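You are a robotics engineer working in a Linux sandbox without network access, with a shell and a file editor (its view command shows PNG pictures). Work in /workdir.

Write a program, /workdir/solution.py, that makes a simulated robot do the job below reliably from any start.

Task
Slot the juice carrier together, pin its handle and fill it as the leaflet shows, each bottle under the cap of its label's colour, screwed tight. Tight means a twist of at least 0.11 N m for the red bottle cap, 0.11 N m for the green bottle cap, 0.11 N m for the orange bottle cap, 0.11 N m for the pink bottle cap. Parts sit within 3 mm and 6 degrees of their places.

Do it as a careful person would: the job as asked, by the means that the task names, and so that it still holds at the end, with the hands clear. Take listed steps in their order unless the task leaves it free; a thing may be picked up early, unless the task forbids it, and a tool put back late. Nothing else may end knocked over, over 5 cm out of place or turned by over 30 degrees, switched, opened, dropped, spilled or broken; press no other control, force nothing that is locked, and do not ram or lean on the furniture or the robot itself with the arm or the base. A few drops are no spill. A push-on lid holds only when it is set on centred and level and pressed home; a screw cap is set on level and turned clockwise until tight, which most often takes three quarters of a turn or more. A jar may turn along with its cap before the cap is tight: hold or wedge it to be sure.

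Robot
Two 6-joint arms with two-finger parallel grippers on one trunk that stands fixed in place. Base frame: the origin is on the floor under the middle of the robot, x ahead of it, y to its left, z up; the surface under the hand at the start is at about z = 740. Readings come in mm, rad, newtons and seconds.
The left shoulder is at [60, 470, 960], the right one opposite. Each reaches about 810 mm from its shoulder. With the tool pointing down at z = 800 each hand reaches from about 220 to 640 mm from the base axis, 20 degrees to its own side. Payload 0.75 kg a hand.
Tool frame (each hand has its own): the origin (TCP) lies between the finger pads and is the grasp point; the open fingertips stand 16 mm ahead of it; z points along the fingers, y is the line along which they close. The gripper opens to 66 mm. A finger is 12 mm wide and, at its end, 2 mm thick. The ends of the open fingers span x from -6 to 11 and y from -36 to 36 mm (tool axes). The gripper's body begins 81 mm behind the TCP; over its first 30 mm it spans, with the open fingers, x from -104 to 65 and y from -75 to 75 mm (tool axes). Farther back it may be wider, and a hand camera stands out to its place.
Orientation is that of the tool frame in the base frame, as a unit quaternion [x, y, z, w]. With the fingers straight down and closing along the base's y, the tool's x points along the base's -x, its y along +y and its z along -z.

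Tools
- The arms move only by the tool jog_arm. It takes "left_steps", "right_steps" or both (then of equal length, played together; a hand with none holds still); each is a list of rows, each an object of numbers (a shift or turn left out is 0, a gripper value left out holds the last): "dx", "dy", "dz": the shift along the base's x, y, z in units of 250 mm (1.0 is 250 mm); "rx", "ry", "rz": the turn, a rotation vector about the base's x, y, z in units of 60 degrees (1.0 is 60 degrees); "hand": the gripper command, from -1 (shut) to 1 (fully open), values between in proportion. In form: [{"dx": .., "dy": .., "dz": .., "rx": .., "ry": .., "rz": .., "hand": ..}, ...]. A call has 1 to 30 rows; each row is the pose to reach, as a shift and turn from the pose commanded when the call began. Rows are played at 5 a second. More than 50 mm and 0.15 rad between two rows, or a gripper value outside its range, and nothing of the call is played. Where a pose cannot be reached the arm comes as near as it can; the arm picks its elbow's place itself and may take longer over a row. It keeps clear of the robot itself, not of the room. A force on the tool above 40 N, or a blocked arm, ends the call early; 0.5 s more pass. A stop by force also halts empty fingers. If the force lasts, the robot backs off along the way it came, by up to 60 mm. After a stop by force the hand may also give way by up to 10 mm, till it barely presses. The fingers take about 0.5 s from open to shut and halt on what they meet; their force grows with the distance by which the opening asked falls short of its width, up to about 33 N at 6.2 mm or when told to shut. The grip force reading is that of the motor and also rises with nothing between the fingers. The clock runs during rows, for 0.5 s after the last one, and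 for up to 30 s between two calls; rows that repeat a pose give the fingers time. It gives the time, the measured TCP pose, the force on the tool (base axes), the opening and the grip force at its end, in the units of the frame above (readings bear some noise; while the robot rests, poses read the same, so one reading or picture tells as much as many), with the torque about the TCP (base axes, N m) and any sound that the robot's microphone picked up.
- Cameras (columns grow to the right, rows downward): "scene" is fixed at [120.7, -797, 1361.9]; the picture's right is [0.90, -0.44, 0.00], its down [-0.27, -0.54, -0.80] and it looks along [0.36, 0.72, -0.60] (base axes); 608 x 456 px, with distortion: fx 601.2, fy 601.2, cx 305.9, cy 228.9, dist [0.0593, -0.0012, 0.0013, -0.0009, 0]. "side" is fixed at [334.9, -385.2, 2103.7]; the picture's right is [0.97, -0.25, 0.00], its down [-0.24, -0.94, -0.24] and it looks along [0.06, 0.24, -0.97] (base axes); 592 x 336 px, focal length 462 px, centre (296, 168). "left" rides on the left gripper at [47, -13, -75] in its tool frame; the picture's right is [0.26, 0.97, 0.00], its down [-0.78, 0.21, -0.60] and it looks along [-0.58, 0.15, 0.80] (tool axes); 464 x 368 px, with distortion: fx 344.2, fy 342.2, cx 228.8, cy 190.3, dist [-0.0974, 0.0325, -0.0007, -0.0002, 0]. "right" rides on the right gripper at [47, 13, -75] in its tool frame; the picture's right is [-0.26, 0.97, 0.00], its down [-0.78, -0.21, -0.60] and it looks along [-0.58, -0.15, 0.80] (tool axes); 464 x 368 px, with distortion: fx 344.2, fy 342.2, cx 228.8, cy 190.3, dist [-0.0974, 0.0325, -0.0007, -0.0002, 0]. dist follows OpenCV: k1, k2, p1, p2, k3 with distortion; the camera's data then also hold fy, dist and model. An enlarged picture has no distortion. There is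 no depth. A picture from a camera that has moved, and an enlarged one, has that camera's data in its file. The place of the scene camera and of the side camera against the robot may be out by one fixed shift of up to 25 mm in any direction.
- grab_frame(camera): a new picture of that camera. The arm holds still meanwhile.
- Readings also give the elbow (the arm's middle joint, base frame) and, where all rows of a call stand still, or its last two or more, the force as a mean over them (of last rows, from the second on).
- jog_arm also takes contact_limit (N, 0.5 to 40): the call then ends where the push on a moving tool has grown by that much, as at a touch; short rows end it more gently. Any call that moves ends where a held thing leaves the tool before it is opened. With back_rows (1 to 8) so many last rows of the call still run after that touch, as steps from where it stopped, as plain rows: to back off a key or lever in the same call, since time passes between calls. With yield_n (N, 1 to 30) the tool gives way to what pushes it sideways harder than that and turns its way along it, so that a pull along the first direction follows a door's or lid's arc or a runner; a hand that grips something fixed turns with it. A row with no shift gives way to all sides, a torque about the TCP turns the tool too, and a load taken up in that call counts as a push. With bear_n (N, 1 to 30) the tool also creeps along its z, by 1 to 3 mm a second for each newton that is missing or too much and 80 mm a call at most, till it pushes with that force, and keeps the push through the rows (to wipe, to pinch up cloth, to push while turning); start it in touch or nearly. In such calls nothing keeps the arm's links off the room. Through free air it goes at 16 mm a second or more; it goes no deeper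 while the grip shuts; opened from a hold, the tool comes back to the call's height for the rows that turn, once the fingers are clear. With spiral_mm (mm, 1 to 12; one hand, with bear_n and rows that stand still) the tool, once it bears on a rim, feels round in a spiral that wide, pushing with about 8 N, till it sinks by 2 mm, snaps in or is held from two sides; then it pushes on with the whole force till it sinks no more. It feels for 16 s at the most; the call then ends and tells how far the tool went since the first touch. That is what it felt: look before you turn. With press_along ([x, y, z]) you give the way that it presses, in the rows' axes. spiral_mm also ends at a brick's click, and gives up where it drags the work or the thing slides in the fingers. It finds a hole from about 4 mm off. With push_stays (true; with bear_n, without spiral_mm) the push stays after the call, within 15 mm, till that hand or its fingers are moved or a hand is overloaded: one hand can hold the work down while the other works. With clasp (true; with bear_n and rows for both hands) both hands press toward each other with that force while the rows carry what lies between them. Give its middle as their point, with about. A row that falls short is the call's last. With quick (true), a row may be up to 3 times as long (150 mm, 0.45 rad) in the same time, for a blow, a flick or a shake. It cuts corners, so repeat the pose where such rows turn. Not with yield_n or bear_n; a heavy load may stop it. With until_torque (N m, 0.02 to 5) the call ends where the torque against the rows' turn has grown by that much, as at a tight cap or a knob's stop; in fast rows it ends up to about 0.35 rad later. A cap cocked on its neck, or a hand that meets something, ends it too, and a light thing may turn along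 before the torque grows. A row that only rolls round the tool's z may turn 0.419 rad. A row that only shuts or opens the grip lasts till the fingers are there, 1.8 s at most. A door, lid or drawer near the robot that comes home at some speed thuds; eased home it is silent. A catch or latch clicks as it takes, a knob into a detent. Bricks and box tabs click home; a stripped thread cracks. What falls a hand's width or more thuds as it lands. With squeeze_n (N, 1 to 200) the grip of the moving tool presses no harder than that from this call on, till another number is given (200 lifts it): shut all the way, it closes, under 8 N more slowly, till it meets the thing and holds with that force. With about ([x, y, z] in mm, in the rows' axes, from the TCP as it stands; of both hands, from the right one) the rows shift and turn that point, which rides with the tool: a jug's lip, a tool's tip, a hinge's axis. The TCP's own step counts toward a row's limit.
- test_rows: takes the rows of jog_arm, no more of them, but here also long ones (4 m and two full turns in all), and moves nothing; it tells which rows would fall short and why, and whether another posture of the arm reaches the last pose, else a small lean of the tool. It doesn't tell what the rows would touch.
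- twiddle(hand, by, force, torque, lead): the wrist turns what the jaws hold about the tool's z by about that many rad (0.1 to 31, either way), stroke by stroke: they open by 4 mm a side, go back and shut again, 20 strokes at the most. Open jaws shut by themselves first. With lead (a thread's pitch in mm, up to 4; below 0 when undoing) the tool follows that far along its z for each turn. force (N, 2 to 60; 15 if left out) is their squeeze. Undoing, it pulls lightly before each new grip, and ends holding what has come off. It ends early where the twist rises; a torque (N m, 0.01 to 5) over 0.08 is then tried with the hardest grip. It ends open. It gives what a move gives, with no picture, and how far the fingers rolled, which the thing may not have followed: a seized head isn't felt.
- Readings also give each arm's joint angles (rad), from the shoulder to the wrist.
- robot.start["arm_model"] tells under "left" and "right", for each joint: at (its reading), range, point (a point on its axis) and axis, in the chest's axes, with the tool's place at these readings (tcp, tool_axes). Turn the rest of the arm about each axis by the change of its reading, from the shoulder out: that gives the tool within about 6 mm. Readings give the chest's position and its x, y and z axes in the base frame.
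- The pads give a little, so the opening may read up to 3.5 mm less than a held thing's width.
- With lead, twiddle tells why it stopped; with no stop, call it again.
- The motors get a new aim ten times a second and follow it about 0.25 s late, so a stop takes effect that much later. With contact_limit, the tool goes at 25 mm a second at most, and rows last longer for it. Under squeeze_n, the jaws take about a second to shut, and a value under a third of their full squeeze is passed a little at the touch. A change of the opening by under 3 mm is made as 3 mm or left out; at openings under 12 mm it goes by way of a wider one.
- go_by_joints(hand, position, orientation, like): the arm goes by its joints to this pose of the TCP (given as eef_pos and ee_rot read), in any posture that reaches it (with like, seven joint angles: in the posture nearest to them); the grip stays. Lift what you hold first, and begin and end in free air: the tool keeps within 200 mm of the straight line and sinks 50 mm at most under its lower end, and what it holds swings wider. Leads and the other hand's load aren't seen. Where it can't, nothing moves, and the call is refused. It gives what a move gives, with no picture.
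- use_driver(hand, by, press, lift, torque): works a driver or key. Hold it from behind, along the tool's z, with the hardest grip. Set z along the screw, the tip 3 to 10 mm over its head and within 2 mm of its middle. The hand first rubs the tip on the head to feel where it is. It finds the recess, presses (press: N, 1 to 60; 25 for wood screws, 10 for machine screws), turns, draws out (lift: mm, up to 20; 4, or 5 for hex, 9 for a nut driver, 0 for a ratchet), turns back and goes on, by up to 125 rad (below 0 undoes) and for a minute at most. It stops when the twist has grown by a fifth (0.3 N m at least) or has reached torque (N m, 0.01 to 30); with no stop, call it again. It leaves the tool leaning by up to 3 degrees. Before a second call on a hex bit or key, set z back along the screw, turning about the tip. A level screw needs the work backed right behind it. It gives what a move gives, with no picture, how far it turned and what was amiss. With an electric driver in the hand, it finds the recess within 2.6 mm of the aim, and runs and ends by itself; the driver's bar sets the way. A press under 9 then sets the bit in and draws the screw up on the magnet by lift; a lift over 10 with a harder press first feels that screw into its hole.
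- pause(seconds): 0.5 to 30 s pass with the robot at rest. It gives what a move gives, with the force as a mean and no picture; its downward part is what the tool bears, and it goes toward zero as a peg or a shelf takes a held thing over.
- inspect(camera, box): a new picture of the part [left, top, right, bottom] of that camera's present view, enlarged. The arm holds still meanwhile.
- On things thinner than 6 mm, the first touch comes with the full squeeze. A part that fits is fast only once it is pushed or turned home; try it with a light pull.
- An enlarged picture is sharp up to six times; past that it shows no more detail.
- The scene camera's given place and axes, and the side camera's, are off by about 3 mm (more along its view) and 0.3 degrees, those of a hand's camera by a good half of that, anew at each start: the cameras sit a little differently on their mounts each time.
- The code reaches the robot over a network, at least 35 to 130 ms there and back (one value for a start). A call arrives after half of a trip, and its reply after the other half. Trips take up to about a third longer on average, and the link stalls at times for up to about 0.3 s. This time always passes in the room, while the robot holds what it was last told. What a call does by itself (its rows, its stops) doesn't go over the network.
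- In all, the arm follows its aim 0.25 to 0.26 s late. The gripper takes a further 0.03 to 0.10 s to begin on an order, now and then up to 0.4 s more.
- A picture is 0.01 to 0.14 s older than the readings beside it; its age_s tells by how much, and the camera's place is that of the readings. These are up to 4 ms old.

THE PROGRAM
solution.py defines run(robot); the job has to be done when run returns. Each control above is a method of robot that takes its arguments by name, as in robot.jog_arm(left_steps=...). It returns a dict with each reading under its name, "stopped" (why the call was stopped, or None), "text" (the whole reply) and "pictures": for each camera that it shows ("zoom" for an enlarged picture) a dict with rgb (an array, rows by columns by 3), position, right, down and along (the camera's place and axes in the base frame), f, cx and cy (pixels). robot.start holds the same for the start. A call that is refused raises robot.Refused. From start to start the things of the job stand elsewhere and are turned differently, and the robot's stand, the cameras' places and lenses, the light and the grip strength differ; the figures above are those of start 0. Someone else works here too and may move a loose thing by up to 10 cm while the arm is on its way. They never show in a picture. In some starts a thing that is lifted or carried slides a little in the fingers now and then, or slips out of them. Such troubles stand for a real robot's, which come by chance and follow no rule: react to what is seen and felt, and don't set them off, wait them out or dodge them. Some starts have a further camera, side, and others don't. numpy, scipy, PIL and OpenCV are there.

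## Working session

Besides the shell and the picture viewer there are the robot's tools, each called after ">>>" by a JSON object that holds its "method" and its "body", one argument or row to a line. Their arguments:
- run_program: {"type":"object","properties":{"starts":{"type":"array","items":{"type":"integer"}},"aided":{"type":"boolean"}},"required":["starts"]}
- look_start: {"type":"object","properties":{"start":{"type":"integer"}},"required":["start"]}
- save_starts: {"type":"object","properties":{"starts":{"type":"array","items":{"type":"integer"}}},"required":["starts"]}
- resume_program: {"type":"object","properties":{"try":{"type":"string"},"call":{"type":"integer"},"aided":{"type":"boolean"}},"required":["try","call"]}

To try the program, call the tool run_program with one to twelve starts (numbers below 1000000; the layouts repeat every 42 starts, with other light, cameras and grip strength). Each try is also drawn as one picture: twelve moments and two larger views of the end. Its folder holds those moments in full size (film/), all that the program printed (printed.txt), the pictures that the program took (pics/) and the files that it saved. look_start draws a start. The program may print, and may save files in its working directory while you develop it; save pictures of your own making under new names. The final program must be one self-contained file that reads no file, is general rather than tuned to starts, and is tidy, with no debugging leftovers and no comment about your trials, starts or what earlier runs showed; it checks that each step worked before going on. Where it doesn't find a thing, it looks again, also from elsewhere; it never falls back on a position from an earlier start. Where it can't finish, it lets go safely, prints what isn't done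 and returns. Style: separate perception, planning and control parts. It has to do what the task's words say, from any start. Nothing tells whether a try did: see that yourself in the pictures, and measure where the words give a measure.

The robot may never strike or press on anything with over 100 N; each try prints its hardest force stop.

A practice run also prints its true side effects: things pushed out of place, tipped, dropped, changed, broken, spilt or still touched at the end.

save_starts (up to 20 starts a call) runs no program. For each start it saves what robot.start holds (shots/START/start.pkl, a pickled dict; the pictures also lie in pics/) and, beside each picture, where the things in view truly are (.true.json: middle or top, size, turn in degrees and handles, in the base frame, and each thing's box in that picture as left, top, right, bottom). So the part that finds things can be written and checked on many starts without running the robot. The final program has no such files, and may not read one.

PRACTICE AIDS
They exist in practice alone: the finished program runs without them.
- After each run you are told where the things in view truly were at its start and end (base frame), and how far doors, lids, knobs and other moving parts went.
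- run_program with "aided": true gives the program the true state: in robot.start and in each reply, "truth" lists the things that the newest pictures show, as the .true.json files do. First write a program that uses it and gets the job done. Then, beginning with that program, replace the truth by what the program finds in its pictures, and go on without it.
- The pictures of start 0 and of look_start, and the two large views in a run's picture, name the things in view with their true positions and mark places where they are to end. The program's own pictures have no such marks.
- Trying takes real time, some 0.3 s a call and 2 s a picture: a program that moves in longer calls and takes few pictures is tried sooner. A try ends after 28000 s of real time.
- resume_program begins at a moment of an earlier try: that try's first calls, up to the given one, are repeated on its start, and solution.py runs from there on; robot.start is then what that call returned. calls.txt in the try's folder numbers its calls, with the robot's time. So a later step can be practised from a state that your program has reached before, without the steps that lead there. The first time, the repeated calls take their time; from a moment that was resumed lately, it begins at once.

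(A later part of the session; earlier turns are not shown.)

```bash
cd /workdir; ls; wc -l src/*; cat src/a_geometry.py src/b_models.py
```

```text
build.py
cal12.pkl
dbg.py
ed.py
exp
lay.py
lay2.py
ld.py
mont.py
old
out.sh
pics
runs
shots
show.py
solution.py
src
start0
t1.py
t2.py
t3.py
t4.py
t5.py
t6.py
t7.py
t8.py
v
   191 src/a_geometry.py
   301 src/b_models.py
   318 src/c_vision.py
   238 src/d_find.py
   576 src/e_plan.py
   226 src/f_control.py
   354 src/g_skills.py
   332 src/h_job.py
    63 src/z_dev.py
  2599 total
"""Builds the juice carrier, pins its handle, fills it and screws the caps on.

Parts of this file: geometry, models, perception, planning, control, the job.
Lengths are in mm, angles in rad, forces in N.  A pose is a 4 x 4 matrix.
"""
import collections
import itertools

import cv2
import numpy as np
from scipy.spatial import ConvexHull
from scipy.spatial.transform import Rotation

# ======================================================================== geometry

X, Y, Z = np.eye(3)
DEG = np.pi / 180
TABLE = 740.0
SIDES = {'left': -1, 'right': 1}
OTHER = {'left': 'right', 'right': 'left'}


def unit(v):
    return v / (np.linalg.norm(v, axis=-1, keepdims=True) + 1e-12)


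def wrap(angle, period=2 * np.pi):
    return (angle + period / 2) % period - period / 2


def rot(v):
    """Rotation matrix of a rotation vector."""
    return cv2.Rodrigues(np.asarray(v, float))[0]


def rotvec(R):
    return Rotation.from_matrix(R).as_rotvec()


def pose(R, p):
    T = np.eye(4)
    T[:3, :3], T[:3, 3] = R, p
    return T


def shift(*p):
    return pose(np.eye(3), np.ravel(p))


def spin(v):
    return pose(rot(v), 0)


def flat(x, y, yaw=0.0, z=TABLE):
    return pose(rot(Z * yaw), [x, y, z])


def inv(T):
    return pose(T[:3, :3].T, -T[:3, :3].T @ T[:3, 3])


def apply(T, points):
    return np.asarray(points) @ T[:3, :3].T + T[:3, 3]


def twist(x):
    return pose(rot(x[3:]), x[:3])


def untwist(T):
    return np.r_[T[:3, 3], rotvec(T[:3, :3])]


def yaw_of(T):
    return np.arctan2(T[1, 0], T[0, 0])


def lean_of(T):
    return np.arccos(np.clip(T[2, 2], -1, 1))


def gap(A, B):
    return np.linalg.norm(A[:3, 3] - B[:3, 3])


def between(A, B, t):
    R = rot(t * rotvec(B[:3, :3] @ A[:3, :3].T)) @ A[:3, :3]
    return pose(R, A[:3, 3] + t * (B[:3, 3] - A[:3, 3]))


DOWN = spin(Y * np.pi)


def pointing(azimuth, tilt, roll=0.0):
    """Tool turned from straight down so that it points out towards an azimuth."""
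    return spin(Z * azimuth) @ spin(-Y * tilt) @ DOWN @ spin(Z * roll)


class Chain:
    """Kinematics and weight of one arm, from the joint angles as they are read.

    Its errors are the offsets of the six joints, a twist of its foot and a twist of its camera.
    """

    UPPER = np.array([59.55, 0, 300])
    FORE = 300.0
    HAND = 199.8
    LOW = np.array([-1.9, -1.5, 0.5, -2.4, 0.28, -2.95])      # the range that plans keep to
    HIGH = np.array([1.9, 1.15, 2.8, 2.4, 2.1, 2.95])

    def __init__(self, side, errors=np.zeros(18)):
        self.sign = s = SIDES[side]
        self.offsets = errors[:6]
        self.foot = shift(60, -470 * s, 960) @ twist(errors[6:12])
        self.shoulder = self.foot[:3, 3]
        along = unit(np.array([-.5762, -.1531 * s, .8028]))
        down = unit(np.cross(along, [-.2564 * s, .9666, 0]))
        self.mount = pose(np.c_[np.cross(down, along), down, along], [47, 12.6 * s, -76.55]) @ twist(errors[12:])

    def links(self, q):
        """Points on the joint axes, the axes, and the tool's pose."""
        s, q = self.sign, q + self.offsets
        waist = self.foot[:3, :3] @ rot(Z * s * q[0])
        elbow = self.shoulder + waist @ rot(Y * q[1]) @ self.UPPER
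        fore = waist @ rot(Y * (q[1] + q[2]))
        wrist = elbow + fore[:, 2] * self.FORE
        rolled = fore @ rot(Z * s * q[3])
        R = rolled @ rot(Y * q[4]) @ rot(Z * s * q[5])
        points = np.array([self.shoulder, self.shoulder, elbow, wrist, wrist, wrist])
        axes = np.array([s * waist[:, 2], waist[:, 1], waist[:, 1], s * fore[:, 2], rolled[:, 1], s * R[:, 2]])
        return points, axes, pose(R, wrist + R[:, 2] * self.HAND)

    def tool(self, q):
        return self.links(q)[2]

    def jacobian(self, q, point=None):
        points, axes, T = self.links(q)
        return np.c_[np.cross(axes, (T[:3, 3] if point is None else point) - points), axes].T

    def weight(self, q):
        """Joint torques (N m) from the arm's own weight."""
        points, axes, T = self.links(q)
        shoulder, elbow, wrist = points[1:4]
        masses = [(1, .79, .3 * shoulder + .7 * elbow), (2, .32, .65 * elbow + .35 * wrist),
                  (3, .41, .15 * elbow + .85 * wrist), (4, .115, wrist + T[:3, 2] * 40),
                  (5, .7, wrist + T[:3, 2] * 110 - T[:3, 0] * 10)]
        levers = np.cross(axes, Z)
        return sum((np.arange(6) <= last) * mass * 9.81e-3 * ((centre - points) * levers).sum(1)
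                   for last, mass, centre in masses)

    def solve(self, T):
        """Joint angles for one tool pose or an array of them; NaN beyond the arm's length."""
        s, a, b = self.sign, np.linalg.norm(self.UPPER), self.FORE
        T = inv(self.foot) @ T
        x, y, z = np.moveaxis(T[..., :3, 3] - T[..., :3, 2] * self.HAND, -1, 0)
        azimuth, slope, d = np.arctan2(y, x), np.arctan2(np.hypot(x, y), z), np.sqrt(x * x + y * y + z * z)
        with np.errstate(invalid='ignore'):
            upper = slope - np.arccos((a * a + d * d - b * b) / (2 * a * d))
            fore = slope + np.arccos((b * b + d * d - a * a) / (2 * b * d))
        upper = upper - np.arctan2(self.UPPER[0], self.UPPER[2])
        ca, sa, cf, sf = (v[..., None] for v in (np.cos(azimuth), np.sin(azimuth), np.cos(fore), np.sin(fore)))
        outward, across = ca * T[..., 0, :3] + sa * T[..., 1, :3], ca * T[..., 1, :3] - sa * T[..., 0, :3]
        under, along = cf * outward - sf * T[..., 2, :3], sf * outward + cf * T[..., 2, :3]
        q = [s * azimuth, upper, fore - upper, s * np.arctan2(across[..., 2], under[..., 2]),
             np.arccos(along[..., 2].clip(-1, 1)), s * np.arctan2(along[..., 1], -along[..., 0])]
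        return np.stack(q, -1) - self.offsets

    def strain(self, T):
        """Nought for a tool pose that is reached with ease, one at the end of the range, infinite beyond."""
        q = self.solve(T)
        room = np.nan_to_num(np.minimum(q - self.LOW, self.HIGH - q), nan=-1)
        return np.where(room.min(-1) > 0, np.exp(-room / .2).sum(-1), np.inf)

    def joints_read(self, reply, side):
        """Joint angles from a reply, sharpened by its finer reading of the tool's pose."""
        q = np.array(reply[side + '_joint angles'])[[0, 1, 3, 4, 5, 6]]
        T = self.tool(q)
        R = Rotation.from_quat(reply[side + '_ee_rot']).as_matrix()
        miss = np.r_[reply[side + '_eef_pos'] - T[:3, 3], rotvec(R @ T[:3, :3].T)]
        trust = 1 / np.repeat([.12, .0015], 3)
        J = self.jacobian(q) * trust[:, None]
        return q + np.linalg.solve(J.T @ J + np.eye(6) / .00065 ** 2, J.T @ (miss * trust))

    def looking_at(self, target, azimuth, tilt, distance, roll=0.0):
        """Tool pose that brings a point into the part of the picture above the fingers."""
        T = pointing(azimuth, tilt, roll)
        sight = self.mount[:3, :3] @ unit(np.array([0, -.26, 1]))
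        return shift(target - T[:3, :3] @ (self.mount[:3, 3] + distance * sight)) @ T


NOMINAL = {side: Chain(side) for side in SIDES}
from a_geometry import *
# ======================================================================== models


class Hull:
    """A convex solid: its corners, its planes and points along its edges."""

    def __init__(self, corners, planes, points, growth=0.0):
        self.corners, self.planes, self.points, self.growth = corners, planes, points, growth
        self.centre = (corners.min(0) + corners.max(0)) / 2
        self.radius = np.linalg.norm(corners - self.centre, axis=1).max() + 2 * growth

    @staticmethod
    def round(corners, step=3.5):
        corners = np.array(corners, float)
        hull = ConvexHull(corners)
        planes = np.unique(hull.equations.round(5), axis=0)
        points = [corners[hull.vertices]]
        for i, (face, beside) in enumerate(zip(hull.simplices, hull.neighbors)):
            for k, j in enumerate(beside):
                if j > i and hull.equations[i, :3] @ hull.equations[j, :3] < .99:
                    a, b = corners[np.delete(face, k)]
                    points.append(np.linspace(a, b, int(np.linalg.norm(b - a) / step) + 2)[1:-1])
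        return Hull(corners[hull.vertices], planes, np.vstack(points))

    def moved(self, T):
        normals = self.planes[:, :3] @ T[:3, :3].T
        planes = np.c_[normals, self.planes[:, 3] - normals @ T[:3, 3]]
        return Hull(apply(T, self.corners), planes, apply(T, self.points), self.growth)

    def grown(self, by):
        return Hull(self.corners, self.planes - [0, 0, 0, by], self.points, self.growth + by)

    def distance(self, points):
        """Lower bound of the distance of points from the solid, negative inside."""
        return (points @ self.planes[:, :3].T + self.planes[:, 3]).max(-1)


def block(xs, ys, zs, step=3.5):
    return Hull.round(list(itertools.product(xs, ys, zs)), step)


def ring(radius, z, count=12):
    angle = np.arange(count) * 2 * np.pi / count
    return np.c_[radius * np.cos(angle), radius * np.sin(angle), np.full(count, z)]


def turned(profile, step=3.5):
    return Hull.round(np.vstack([ring(r, z) for r, z in profile]), step)


def rod(a, b, radius):
    along = unit(b - a)
    side = unit(np.cross(along, X if abs(along[0]) < .9 else Y))
    T = pose(np.c_[side, np.cross(along, side), along], a)
    ends = np.vstack([ring(radius, z, 6) for z in (0, np.linalg.norm(b - a))])
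    return Hull.round(apply(T, ends), 20)


def edge(a, b, face, other=None, weight=1.0, step=3.0):
    """Marks along an edge: point, direction, normals of the two faces, weight."""
    a, b = np.array(a, float), np.array(b, float)
    length = np.linalg.norm(b - a)
    margin = min(1.0, length / 3)
    count = max(1, round((length - 2 * margin) / step))
    along = (np.arange(count) + .5) / count * (length - 2 * margin) + margin
    rest = np.r_[unit(b - a), face, face if other is None else other, weight]
    return np.c_[a + along[:, None] * unit(b - a), np.tile(rest, (count, 1))]


def box_edges(xs, ys, zs, step=3.0, weight=1.0):
    spans, marks = (xs, ys, zs), []
    for axis, i, j in itertools.product(range(3), (0, 1), (0, 1)):
        u, v = (axis + 1) % 3, (axis + 2) % 3
        ends = np.zeros((2, 3))
        ends[:, axis], ends[:, u], ends[:, v] = spans[axis], spans[u][i], spans[v][j]
        marks.append(edge(*ends, np.eye(3)[u] * (2 * i - 1), np.eye(3)[v] * (2 * j - 1), weight, step))
    return marks


def moved_marks(marks, T):
    turned_vectors = (marks[:, 3:12].reshape(-1, 3) @ T[:3, :3].T).reshape(-1, 9)
    return np.c_[apply(T, marks[:, :3]), turned_vectors, marks[:, 12]]


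class Shape:
    """What a thing looks like (marks on its edges) and what room it takes (hulls).

    The outline of a round part depends on where it is seen from, so such parts
    are kept as lathes: a pose and a profile of (radius, height) about its z.
    """

    def __init__(self, marks, hulls, lathes=()):
        self.fixed = np.vstack([np.zeros((0, 13))] + list(marks))
        self.hulls, self.lathes = list(hulls), list(lathes)
        self.corners = np.vstack([h.corners for h in self.hulls])

    def plus(self, other, T):
        return Shape([self.fixed, moved_marks(other.fixed, T)],
                     self.hulls + [h.moved(T) for h in other.hulls],
                     self.lathes + [(T @ L, profile) for L, profile in other.lathes])

    def marks(self, eye):
        marks = [self.fixed]
        for T, profile in self.lathes:
            e = apply(inv(T), eye)
            for (r0, z0), (r1, z1) in zip(profile, profile[1:]):
                out, up = unit(np.array([z1 - z0, r0 - r1], float))
                cosine = (out * r0 - up * (e[2] - z0)) / (out * np.hypot(e[0], e[1]) + 1e-9)
                if abs(cosine) < 1 and z1 - z0 > 3:
                    for angle in np.arctan2(e[1], e[0]) + np.array([-1, 1]) * np.arccos(cosine):
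                        radial = np.array([np.cos(angle), np.sin(angle), 0])
                        a, b = radial * r0 + Z * z0, radial * r1 + Z * z1
                        marks.append(moved_marks(edge(a, b, unit(e - a), step=2), T))
        return np.vstack(marks)


def rim(radius, z, below, above, weight=1.0):
    """Marks round a circle; its two faces are given as (outward, upward) normals."""
    radial = ring(1, 0, int(radius * 2.5))
    return np.c_[radial * radius + Z * z, np.cross(Z, radial), radial * below[0] + Z * below[1],
                 radial * above[0] + Z * above[1], np.full(len(radial), weight)]


DECK = 16.0             # top of the carrier's floor
PITCH = 52.0            # between slots, and between notches
WALL = 50.0             # height of the cross and side boards
HANDLE_TOP = 138.0
FORK_X, FORK_Y, FORK_TOP = 84.0, 11.4, 44.0
PIN_Z, PIN_HEAD, PIN_SHAFT = 30.2, 20.0, 27.0
BOTTLE_TOP = 95.5
CAP_TOP = 15.0
RACK_TOP = 13.5
BOARDS, ROUND = ('cross', 'side', 'handle'), ('bottle', 'cap')


def floor_shape():
    marks, hulls = [], [block((-102, 102), (-68, 68), (0, DECK))]
    for s in (-1, 1):
        marks += [edge([-94, s * 68, DECK], [94, s * 68, DECK], Z, s * Y),
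                  edge([s * 102, -60, DECK], [s * 102, 60, DECK], Z, s * X)]
        for x in (-PITCH, 0, PITCH):
            marks += [edge([x + s * 3.2, -33, DECK - 1], [x + s * 3.2, 33, DECK - 1], unit(Z - s * X)),
                      edge([x - 2.5, s * 35.25, DECK - 1], [x + 2.5, s * 35.25, DECK - 1], unit(Z - s * Y),
                           step=1.5)]
        for t in (-1, 1):
            xs, ys = sorted([s * 73, s * 95]), sorted([t * 3.35, t * FORK_Y])
            hulls.append(block(xs, ys, (DECK, FORK_TOP)))
            for (x, i), (y, j) in itertools.product(zip(xs, (-1, 1)), zip(ys, (-1, 1))):
                marks.append(edge([x, y, DECK], [x, y, FORK_TOP - 2], i * X, j * Y))
            x, y = s * FORK_X, t * FORK_Y
            marks += [edge([x - 9, y, FORK_TOP], [x + 9, y, FORK_TOP], Z, t * Y),
                      edge([x - 9, y, DECK], [x + 9, y, DECK], t * Y)]
            for k in (-3.25, 3.25):
                marks += [edge([x - 3, y, PIN_Z + k], [x + 3, y, PIN_Z + k], t * Y, step=1),
                          edge([x + k, y, PIN_Z - 3], [x + k, y, PIN_Z + 3], t * Y, step=1)]
    hulls[0] = block((-102, 102), (-68, 68), (0, DECK - 1))
    return Shape(marks, hulls)


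def board_shape(outlines, solids):
    """A 6 mm board in its x-z plane; outlines run with the wood on their left."""
    marks = []
    for outline in outlines:
        corners = [np.array([x, 0.0, z]) for x, z in outline]
        normals = [np.cross(Y, unit(b - a)) for a, b in zip(corners, corners[1:] + corners[:1])]
        for k, (a, b) in enumerate(zip(corners, corners[1:] + corners[:1])):
            marks += [edge(a + 3 * s * Y, b + 3 * s * Y, s * Y, normals[k]) for s in (-1, 1)]
            if normals[k] @ normals[k - 1] < .7:
                marks.append(edge(a - 3 * Y, a + 3 * Y, normals[k - 1], normals[k], step=1.5))
    return Shape(marks, [Hull.round([(x, y, z) for x, z in solid for y in (-3, 3)]) for solid in solids])


def notches(z, way):
    """Outline of the three notches in the edge at height z, cut upward (1) or downward (-1)."""
    cut = [(-5.25, 0), (-3.25, 4), (-3.25, 25), (3.25, 25), (3.25, 4), (5.25, 0)]
    return [(way * (centre + x), z + way * depth) for centre in (-PITCH, 0, PITCH) for x, depth in cut]


def rectangle(half, low, high):
    return [(-half, low), (half, low), (half, high), (-half, high)]


def cross_shape():
    outline = [(-63, 0), (-35, 0), (-35, -8), (35, -8), (35, 0), (63, 0), (63, WALL - 4), (61, WALL)]
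    outline += notches(WALL, -1) + [(-61, WALL), (-63, WALL - 4)]
    return board_shape([outline], [rectangle(63, 0, WALL), rectangle(35, -8, 0)])


def side_shape():
    return board_shape([[(-63, 0)] + notches(0, 1) + [(63, 0), (63, WALL), (-63, WALL)]],
                       [rectangle(63, 0, WALL)])


def handle_shape():
    top = [(96, 0), (96, WALL), (38, HANDLE_TOP), (-38, HANDLE_TOP), (-96, WALL), (-96, 0)]
    window = rectangle(40, HANDLE_TOP - 38, HANDLE_TOP - 16)[::-1]
    return board_shape([notches(0, 1) + top, window], [top])


def pin_shape():
    """Origin in the middle of the head, shaft along x."""
    T = spin(Y * np.pi / 2)
    half, tip = np.array([PIN_HEAD / 2, 8, 8]), PIN_HEAD / 2 + PIN_SHAFT
    profile = [(3, PIN_HEAD / 2), (3, tip - 1.5)]
    marks = box_edges(*[(-h, h) for h in half - .4], 2) + [moved_marks(rim(2.6, tip - .5, (1, 0), (0, 1)), T)]
    return Shape(marks, [block(*[(-h, h) for h in half - .4]), turned(profile + [(2, tip)]).moved(T)], [(T, profile)])


def bottle_shape():
    body, neck = [(19, 0), (19, 66), (13, 80)], [(13, 80), (13, BOTTLE_TOP - 2)]
    marks = [rim(19, 1, (1, 0), (1, 0), .5), rim(13, 80, (1, 0), (1, 0)),
             rim(11.5, BOTTLE_TOP, (.7, .7), (0, 1), .5)]
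    return Shape(marks, [turned(body), turned(neck + [(11.5, BOTTLE_TOP)])],
                 [(np.eye(4), body), (np.eye(4), neck)])


def cap_shape():
    profile = [(15, 0), (15, CAP_TOP - 1)]
    return Shape([rim(15, 0, (1, 0), (1, 0)), rim(14.5, CAP_TOP - .5, (1, 0), (0, 1))],
                 [turned(profile + [(14, CAP_TOP)])], [(np.eye(4), profile)])


def rack_shape():
    return Shape(box_edges((-102.5, 102.5), (-101.5, 101.5), (0, RACK_TOP), 6, .3),
                 [block((-103, 103), (-102, 102), (0, RACK_TOP), 8)])


def leaflet_shape():
    """A sheet that leans back on its stand; origin under the middle of its lower edge."""
    corners = apply(spin(Y * 30 * DEG), [[0, -210, 0], [0, 210, 0], [0, 210, 297], [0, -210, 297]]) + 2 * Z
    face = rot(Y * 30 * DEG) @ -X
    marks = [edge(a, b, face, -face, step=8) for a, b in zip(corners, np.roll(corners, 1, 0))]
    return Shape(marks, [Hull.round(np.vstack([corners, corners[2:] * [1, 1, 0]]), 20)])


def stand_shape():
    """The robot's own plate and the feet of its arms."""
    feet = [turned([(95, 0), (95, 200)], 25).moved(shift(60, y, 0)) for y in (-470, 470)]
    return Shape([], [block((-100, 163), (-600, 600), (-50, 62), 25)] + feet)


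SHAPES = {'floor': floor_shape(), 'cross': cross_shape(), 'side': side_shape(), 'handle': handle_shape(),
          'pin': pin_shape(), 'bottle': bottle_shape(), 'cap': cap_shape(), 'rack': rack_shape(),
          'leaflet': leaflet_shape(), 'stranger': Shape([], [turned([(25, 0), (25, 90)], 8)]),
          'stand': stand_shape()}

# Where the boards stand in the rack.
RACK_PLACES = [(kind, shift(0, 34 * k - 85, RACK_TOP if kind == 'cross' else 4.7))
               for k, kind in enumerate(['cross'] * 3 + ['side'] * 2 + ['handle'])]

# Where the parts belong, in the frame of the floor, whose label is on its -y face.
CROSS_PLACES = [flat(x, 0, np.pi / 2, DECK) for x in (-PITCH, 0, PITCH)]
SIDE_PLACES = [flat(0, y, 0, DECK) for y in (-PITCH, PITCH)]
HANDLE_PLACE = flat(0, 0, 0, DECK)
BOARD_PLACES = list(zip((kind for kind, _ in RACK_PLACES), CROSS_PLACES + SIDE_PLACES + [HANDLE_PLACE]))
PIN_PLACES = [flat(x, -FORK_Y - PIN_HEAD / 2, np.pi / 2, PIN_Z) for x in (-FORK_X, FORK_X)]
CELLS = {colour: flat(x * PITCH / 2, y * PITCH / 2, -y * np.pi / 2, DECK)
         for colour, x, y in (('orange', -1, 1), ('pink', 1, 1), ('red', -1, -1), ('green', 1, -1))}

# Sections of a finger in the tool's frame: z, least and greatest x, inner and outer face.
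FINGER_SECTIONS = [(16, -4, 8, 0, 2), (0, -9, 13, 0, 9.5), (-30, -19.5, 23, 4, 23), (-48, -27, 30, 6.5, 27.5),
                   (-74, -27, 30, 7.5, 27.5)]
FINGERS = [Hull.round([(x, s * y, z) for z, *rest in FINGER_SECTIONS for x in rest[:2] for y in rest[2:]])
           for s in (-1, 1)]
PALM = [Hull.round([*itertools.product((-17, 23), (-76, 76), (-99, -74)), *itertools.product([-36], (-22, 22), (-99, -86))], 5),
        block((-115, -58), (-26, 26), (-137, -96), 6),
        block((-58, 24), (-28, 28), (-230, -99), 10), block((24, 66), (-36, 36), (-95, -68), 6)]


def fingers(width):
    return [finger.moved(shift(0, s * width / 2, 0)) for s, finger in zip((-1, 1), FINGERS)]


def gripper(width):
    return fingers(width) + [hull.grown(2) for hull in PALM]


def arm_solids(chain, q, width):
    (shoulder, _, elbow, wrist, *_), _, T = chain.links(q)
    links = [rod(shoulder - 130 * Z, shoulder + 30 * Z, 85), rod(shoulder, elbow, 55), rod(elbow, wrist, 42)]
    return links + [hull.moved(T) for hull in fingers(width) + PALM]


class Thing:
    """A thing of the job, or an obstacle, with its pose as last seen."""

    def __init__(self, kind, T, colour=None, shape=None):
        self.kind, self.T, self.colour = kind, T, colour
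        self.shape = shape or SHAPES[kind]
        self.loose = kind in ('bottle', 'cap', 'pin')

    def __repr__(self):
        return f'{self.colour} {self.kind}' if self.colour else self.kind

    def hulls(self):
        return [h.moved(self.T) for h in self.shape.hulls]

    def points(self, T=None):
        """Points along its edges, where it is or at another pose."""
        return apply(self.T if T is None else T, np.vstack([h.points for h in self.shape.hulls])[::5])
```

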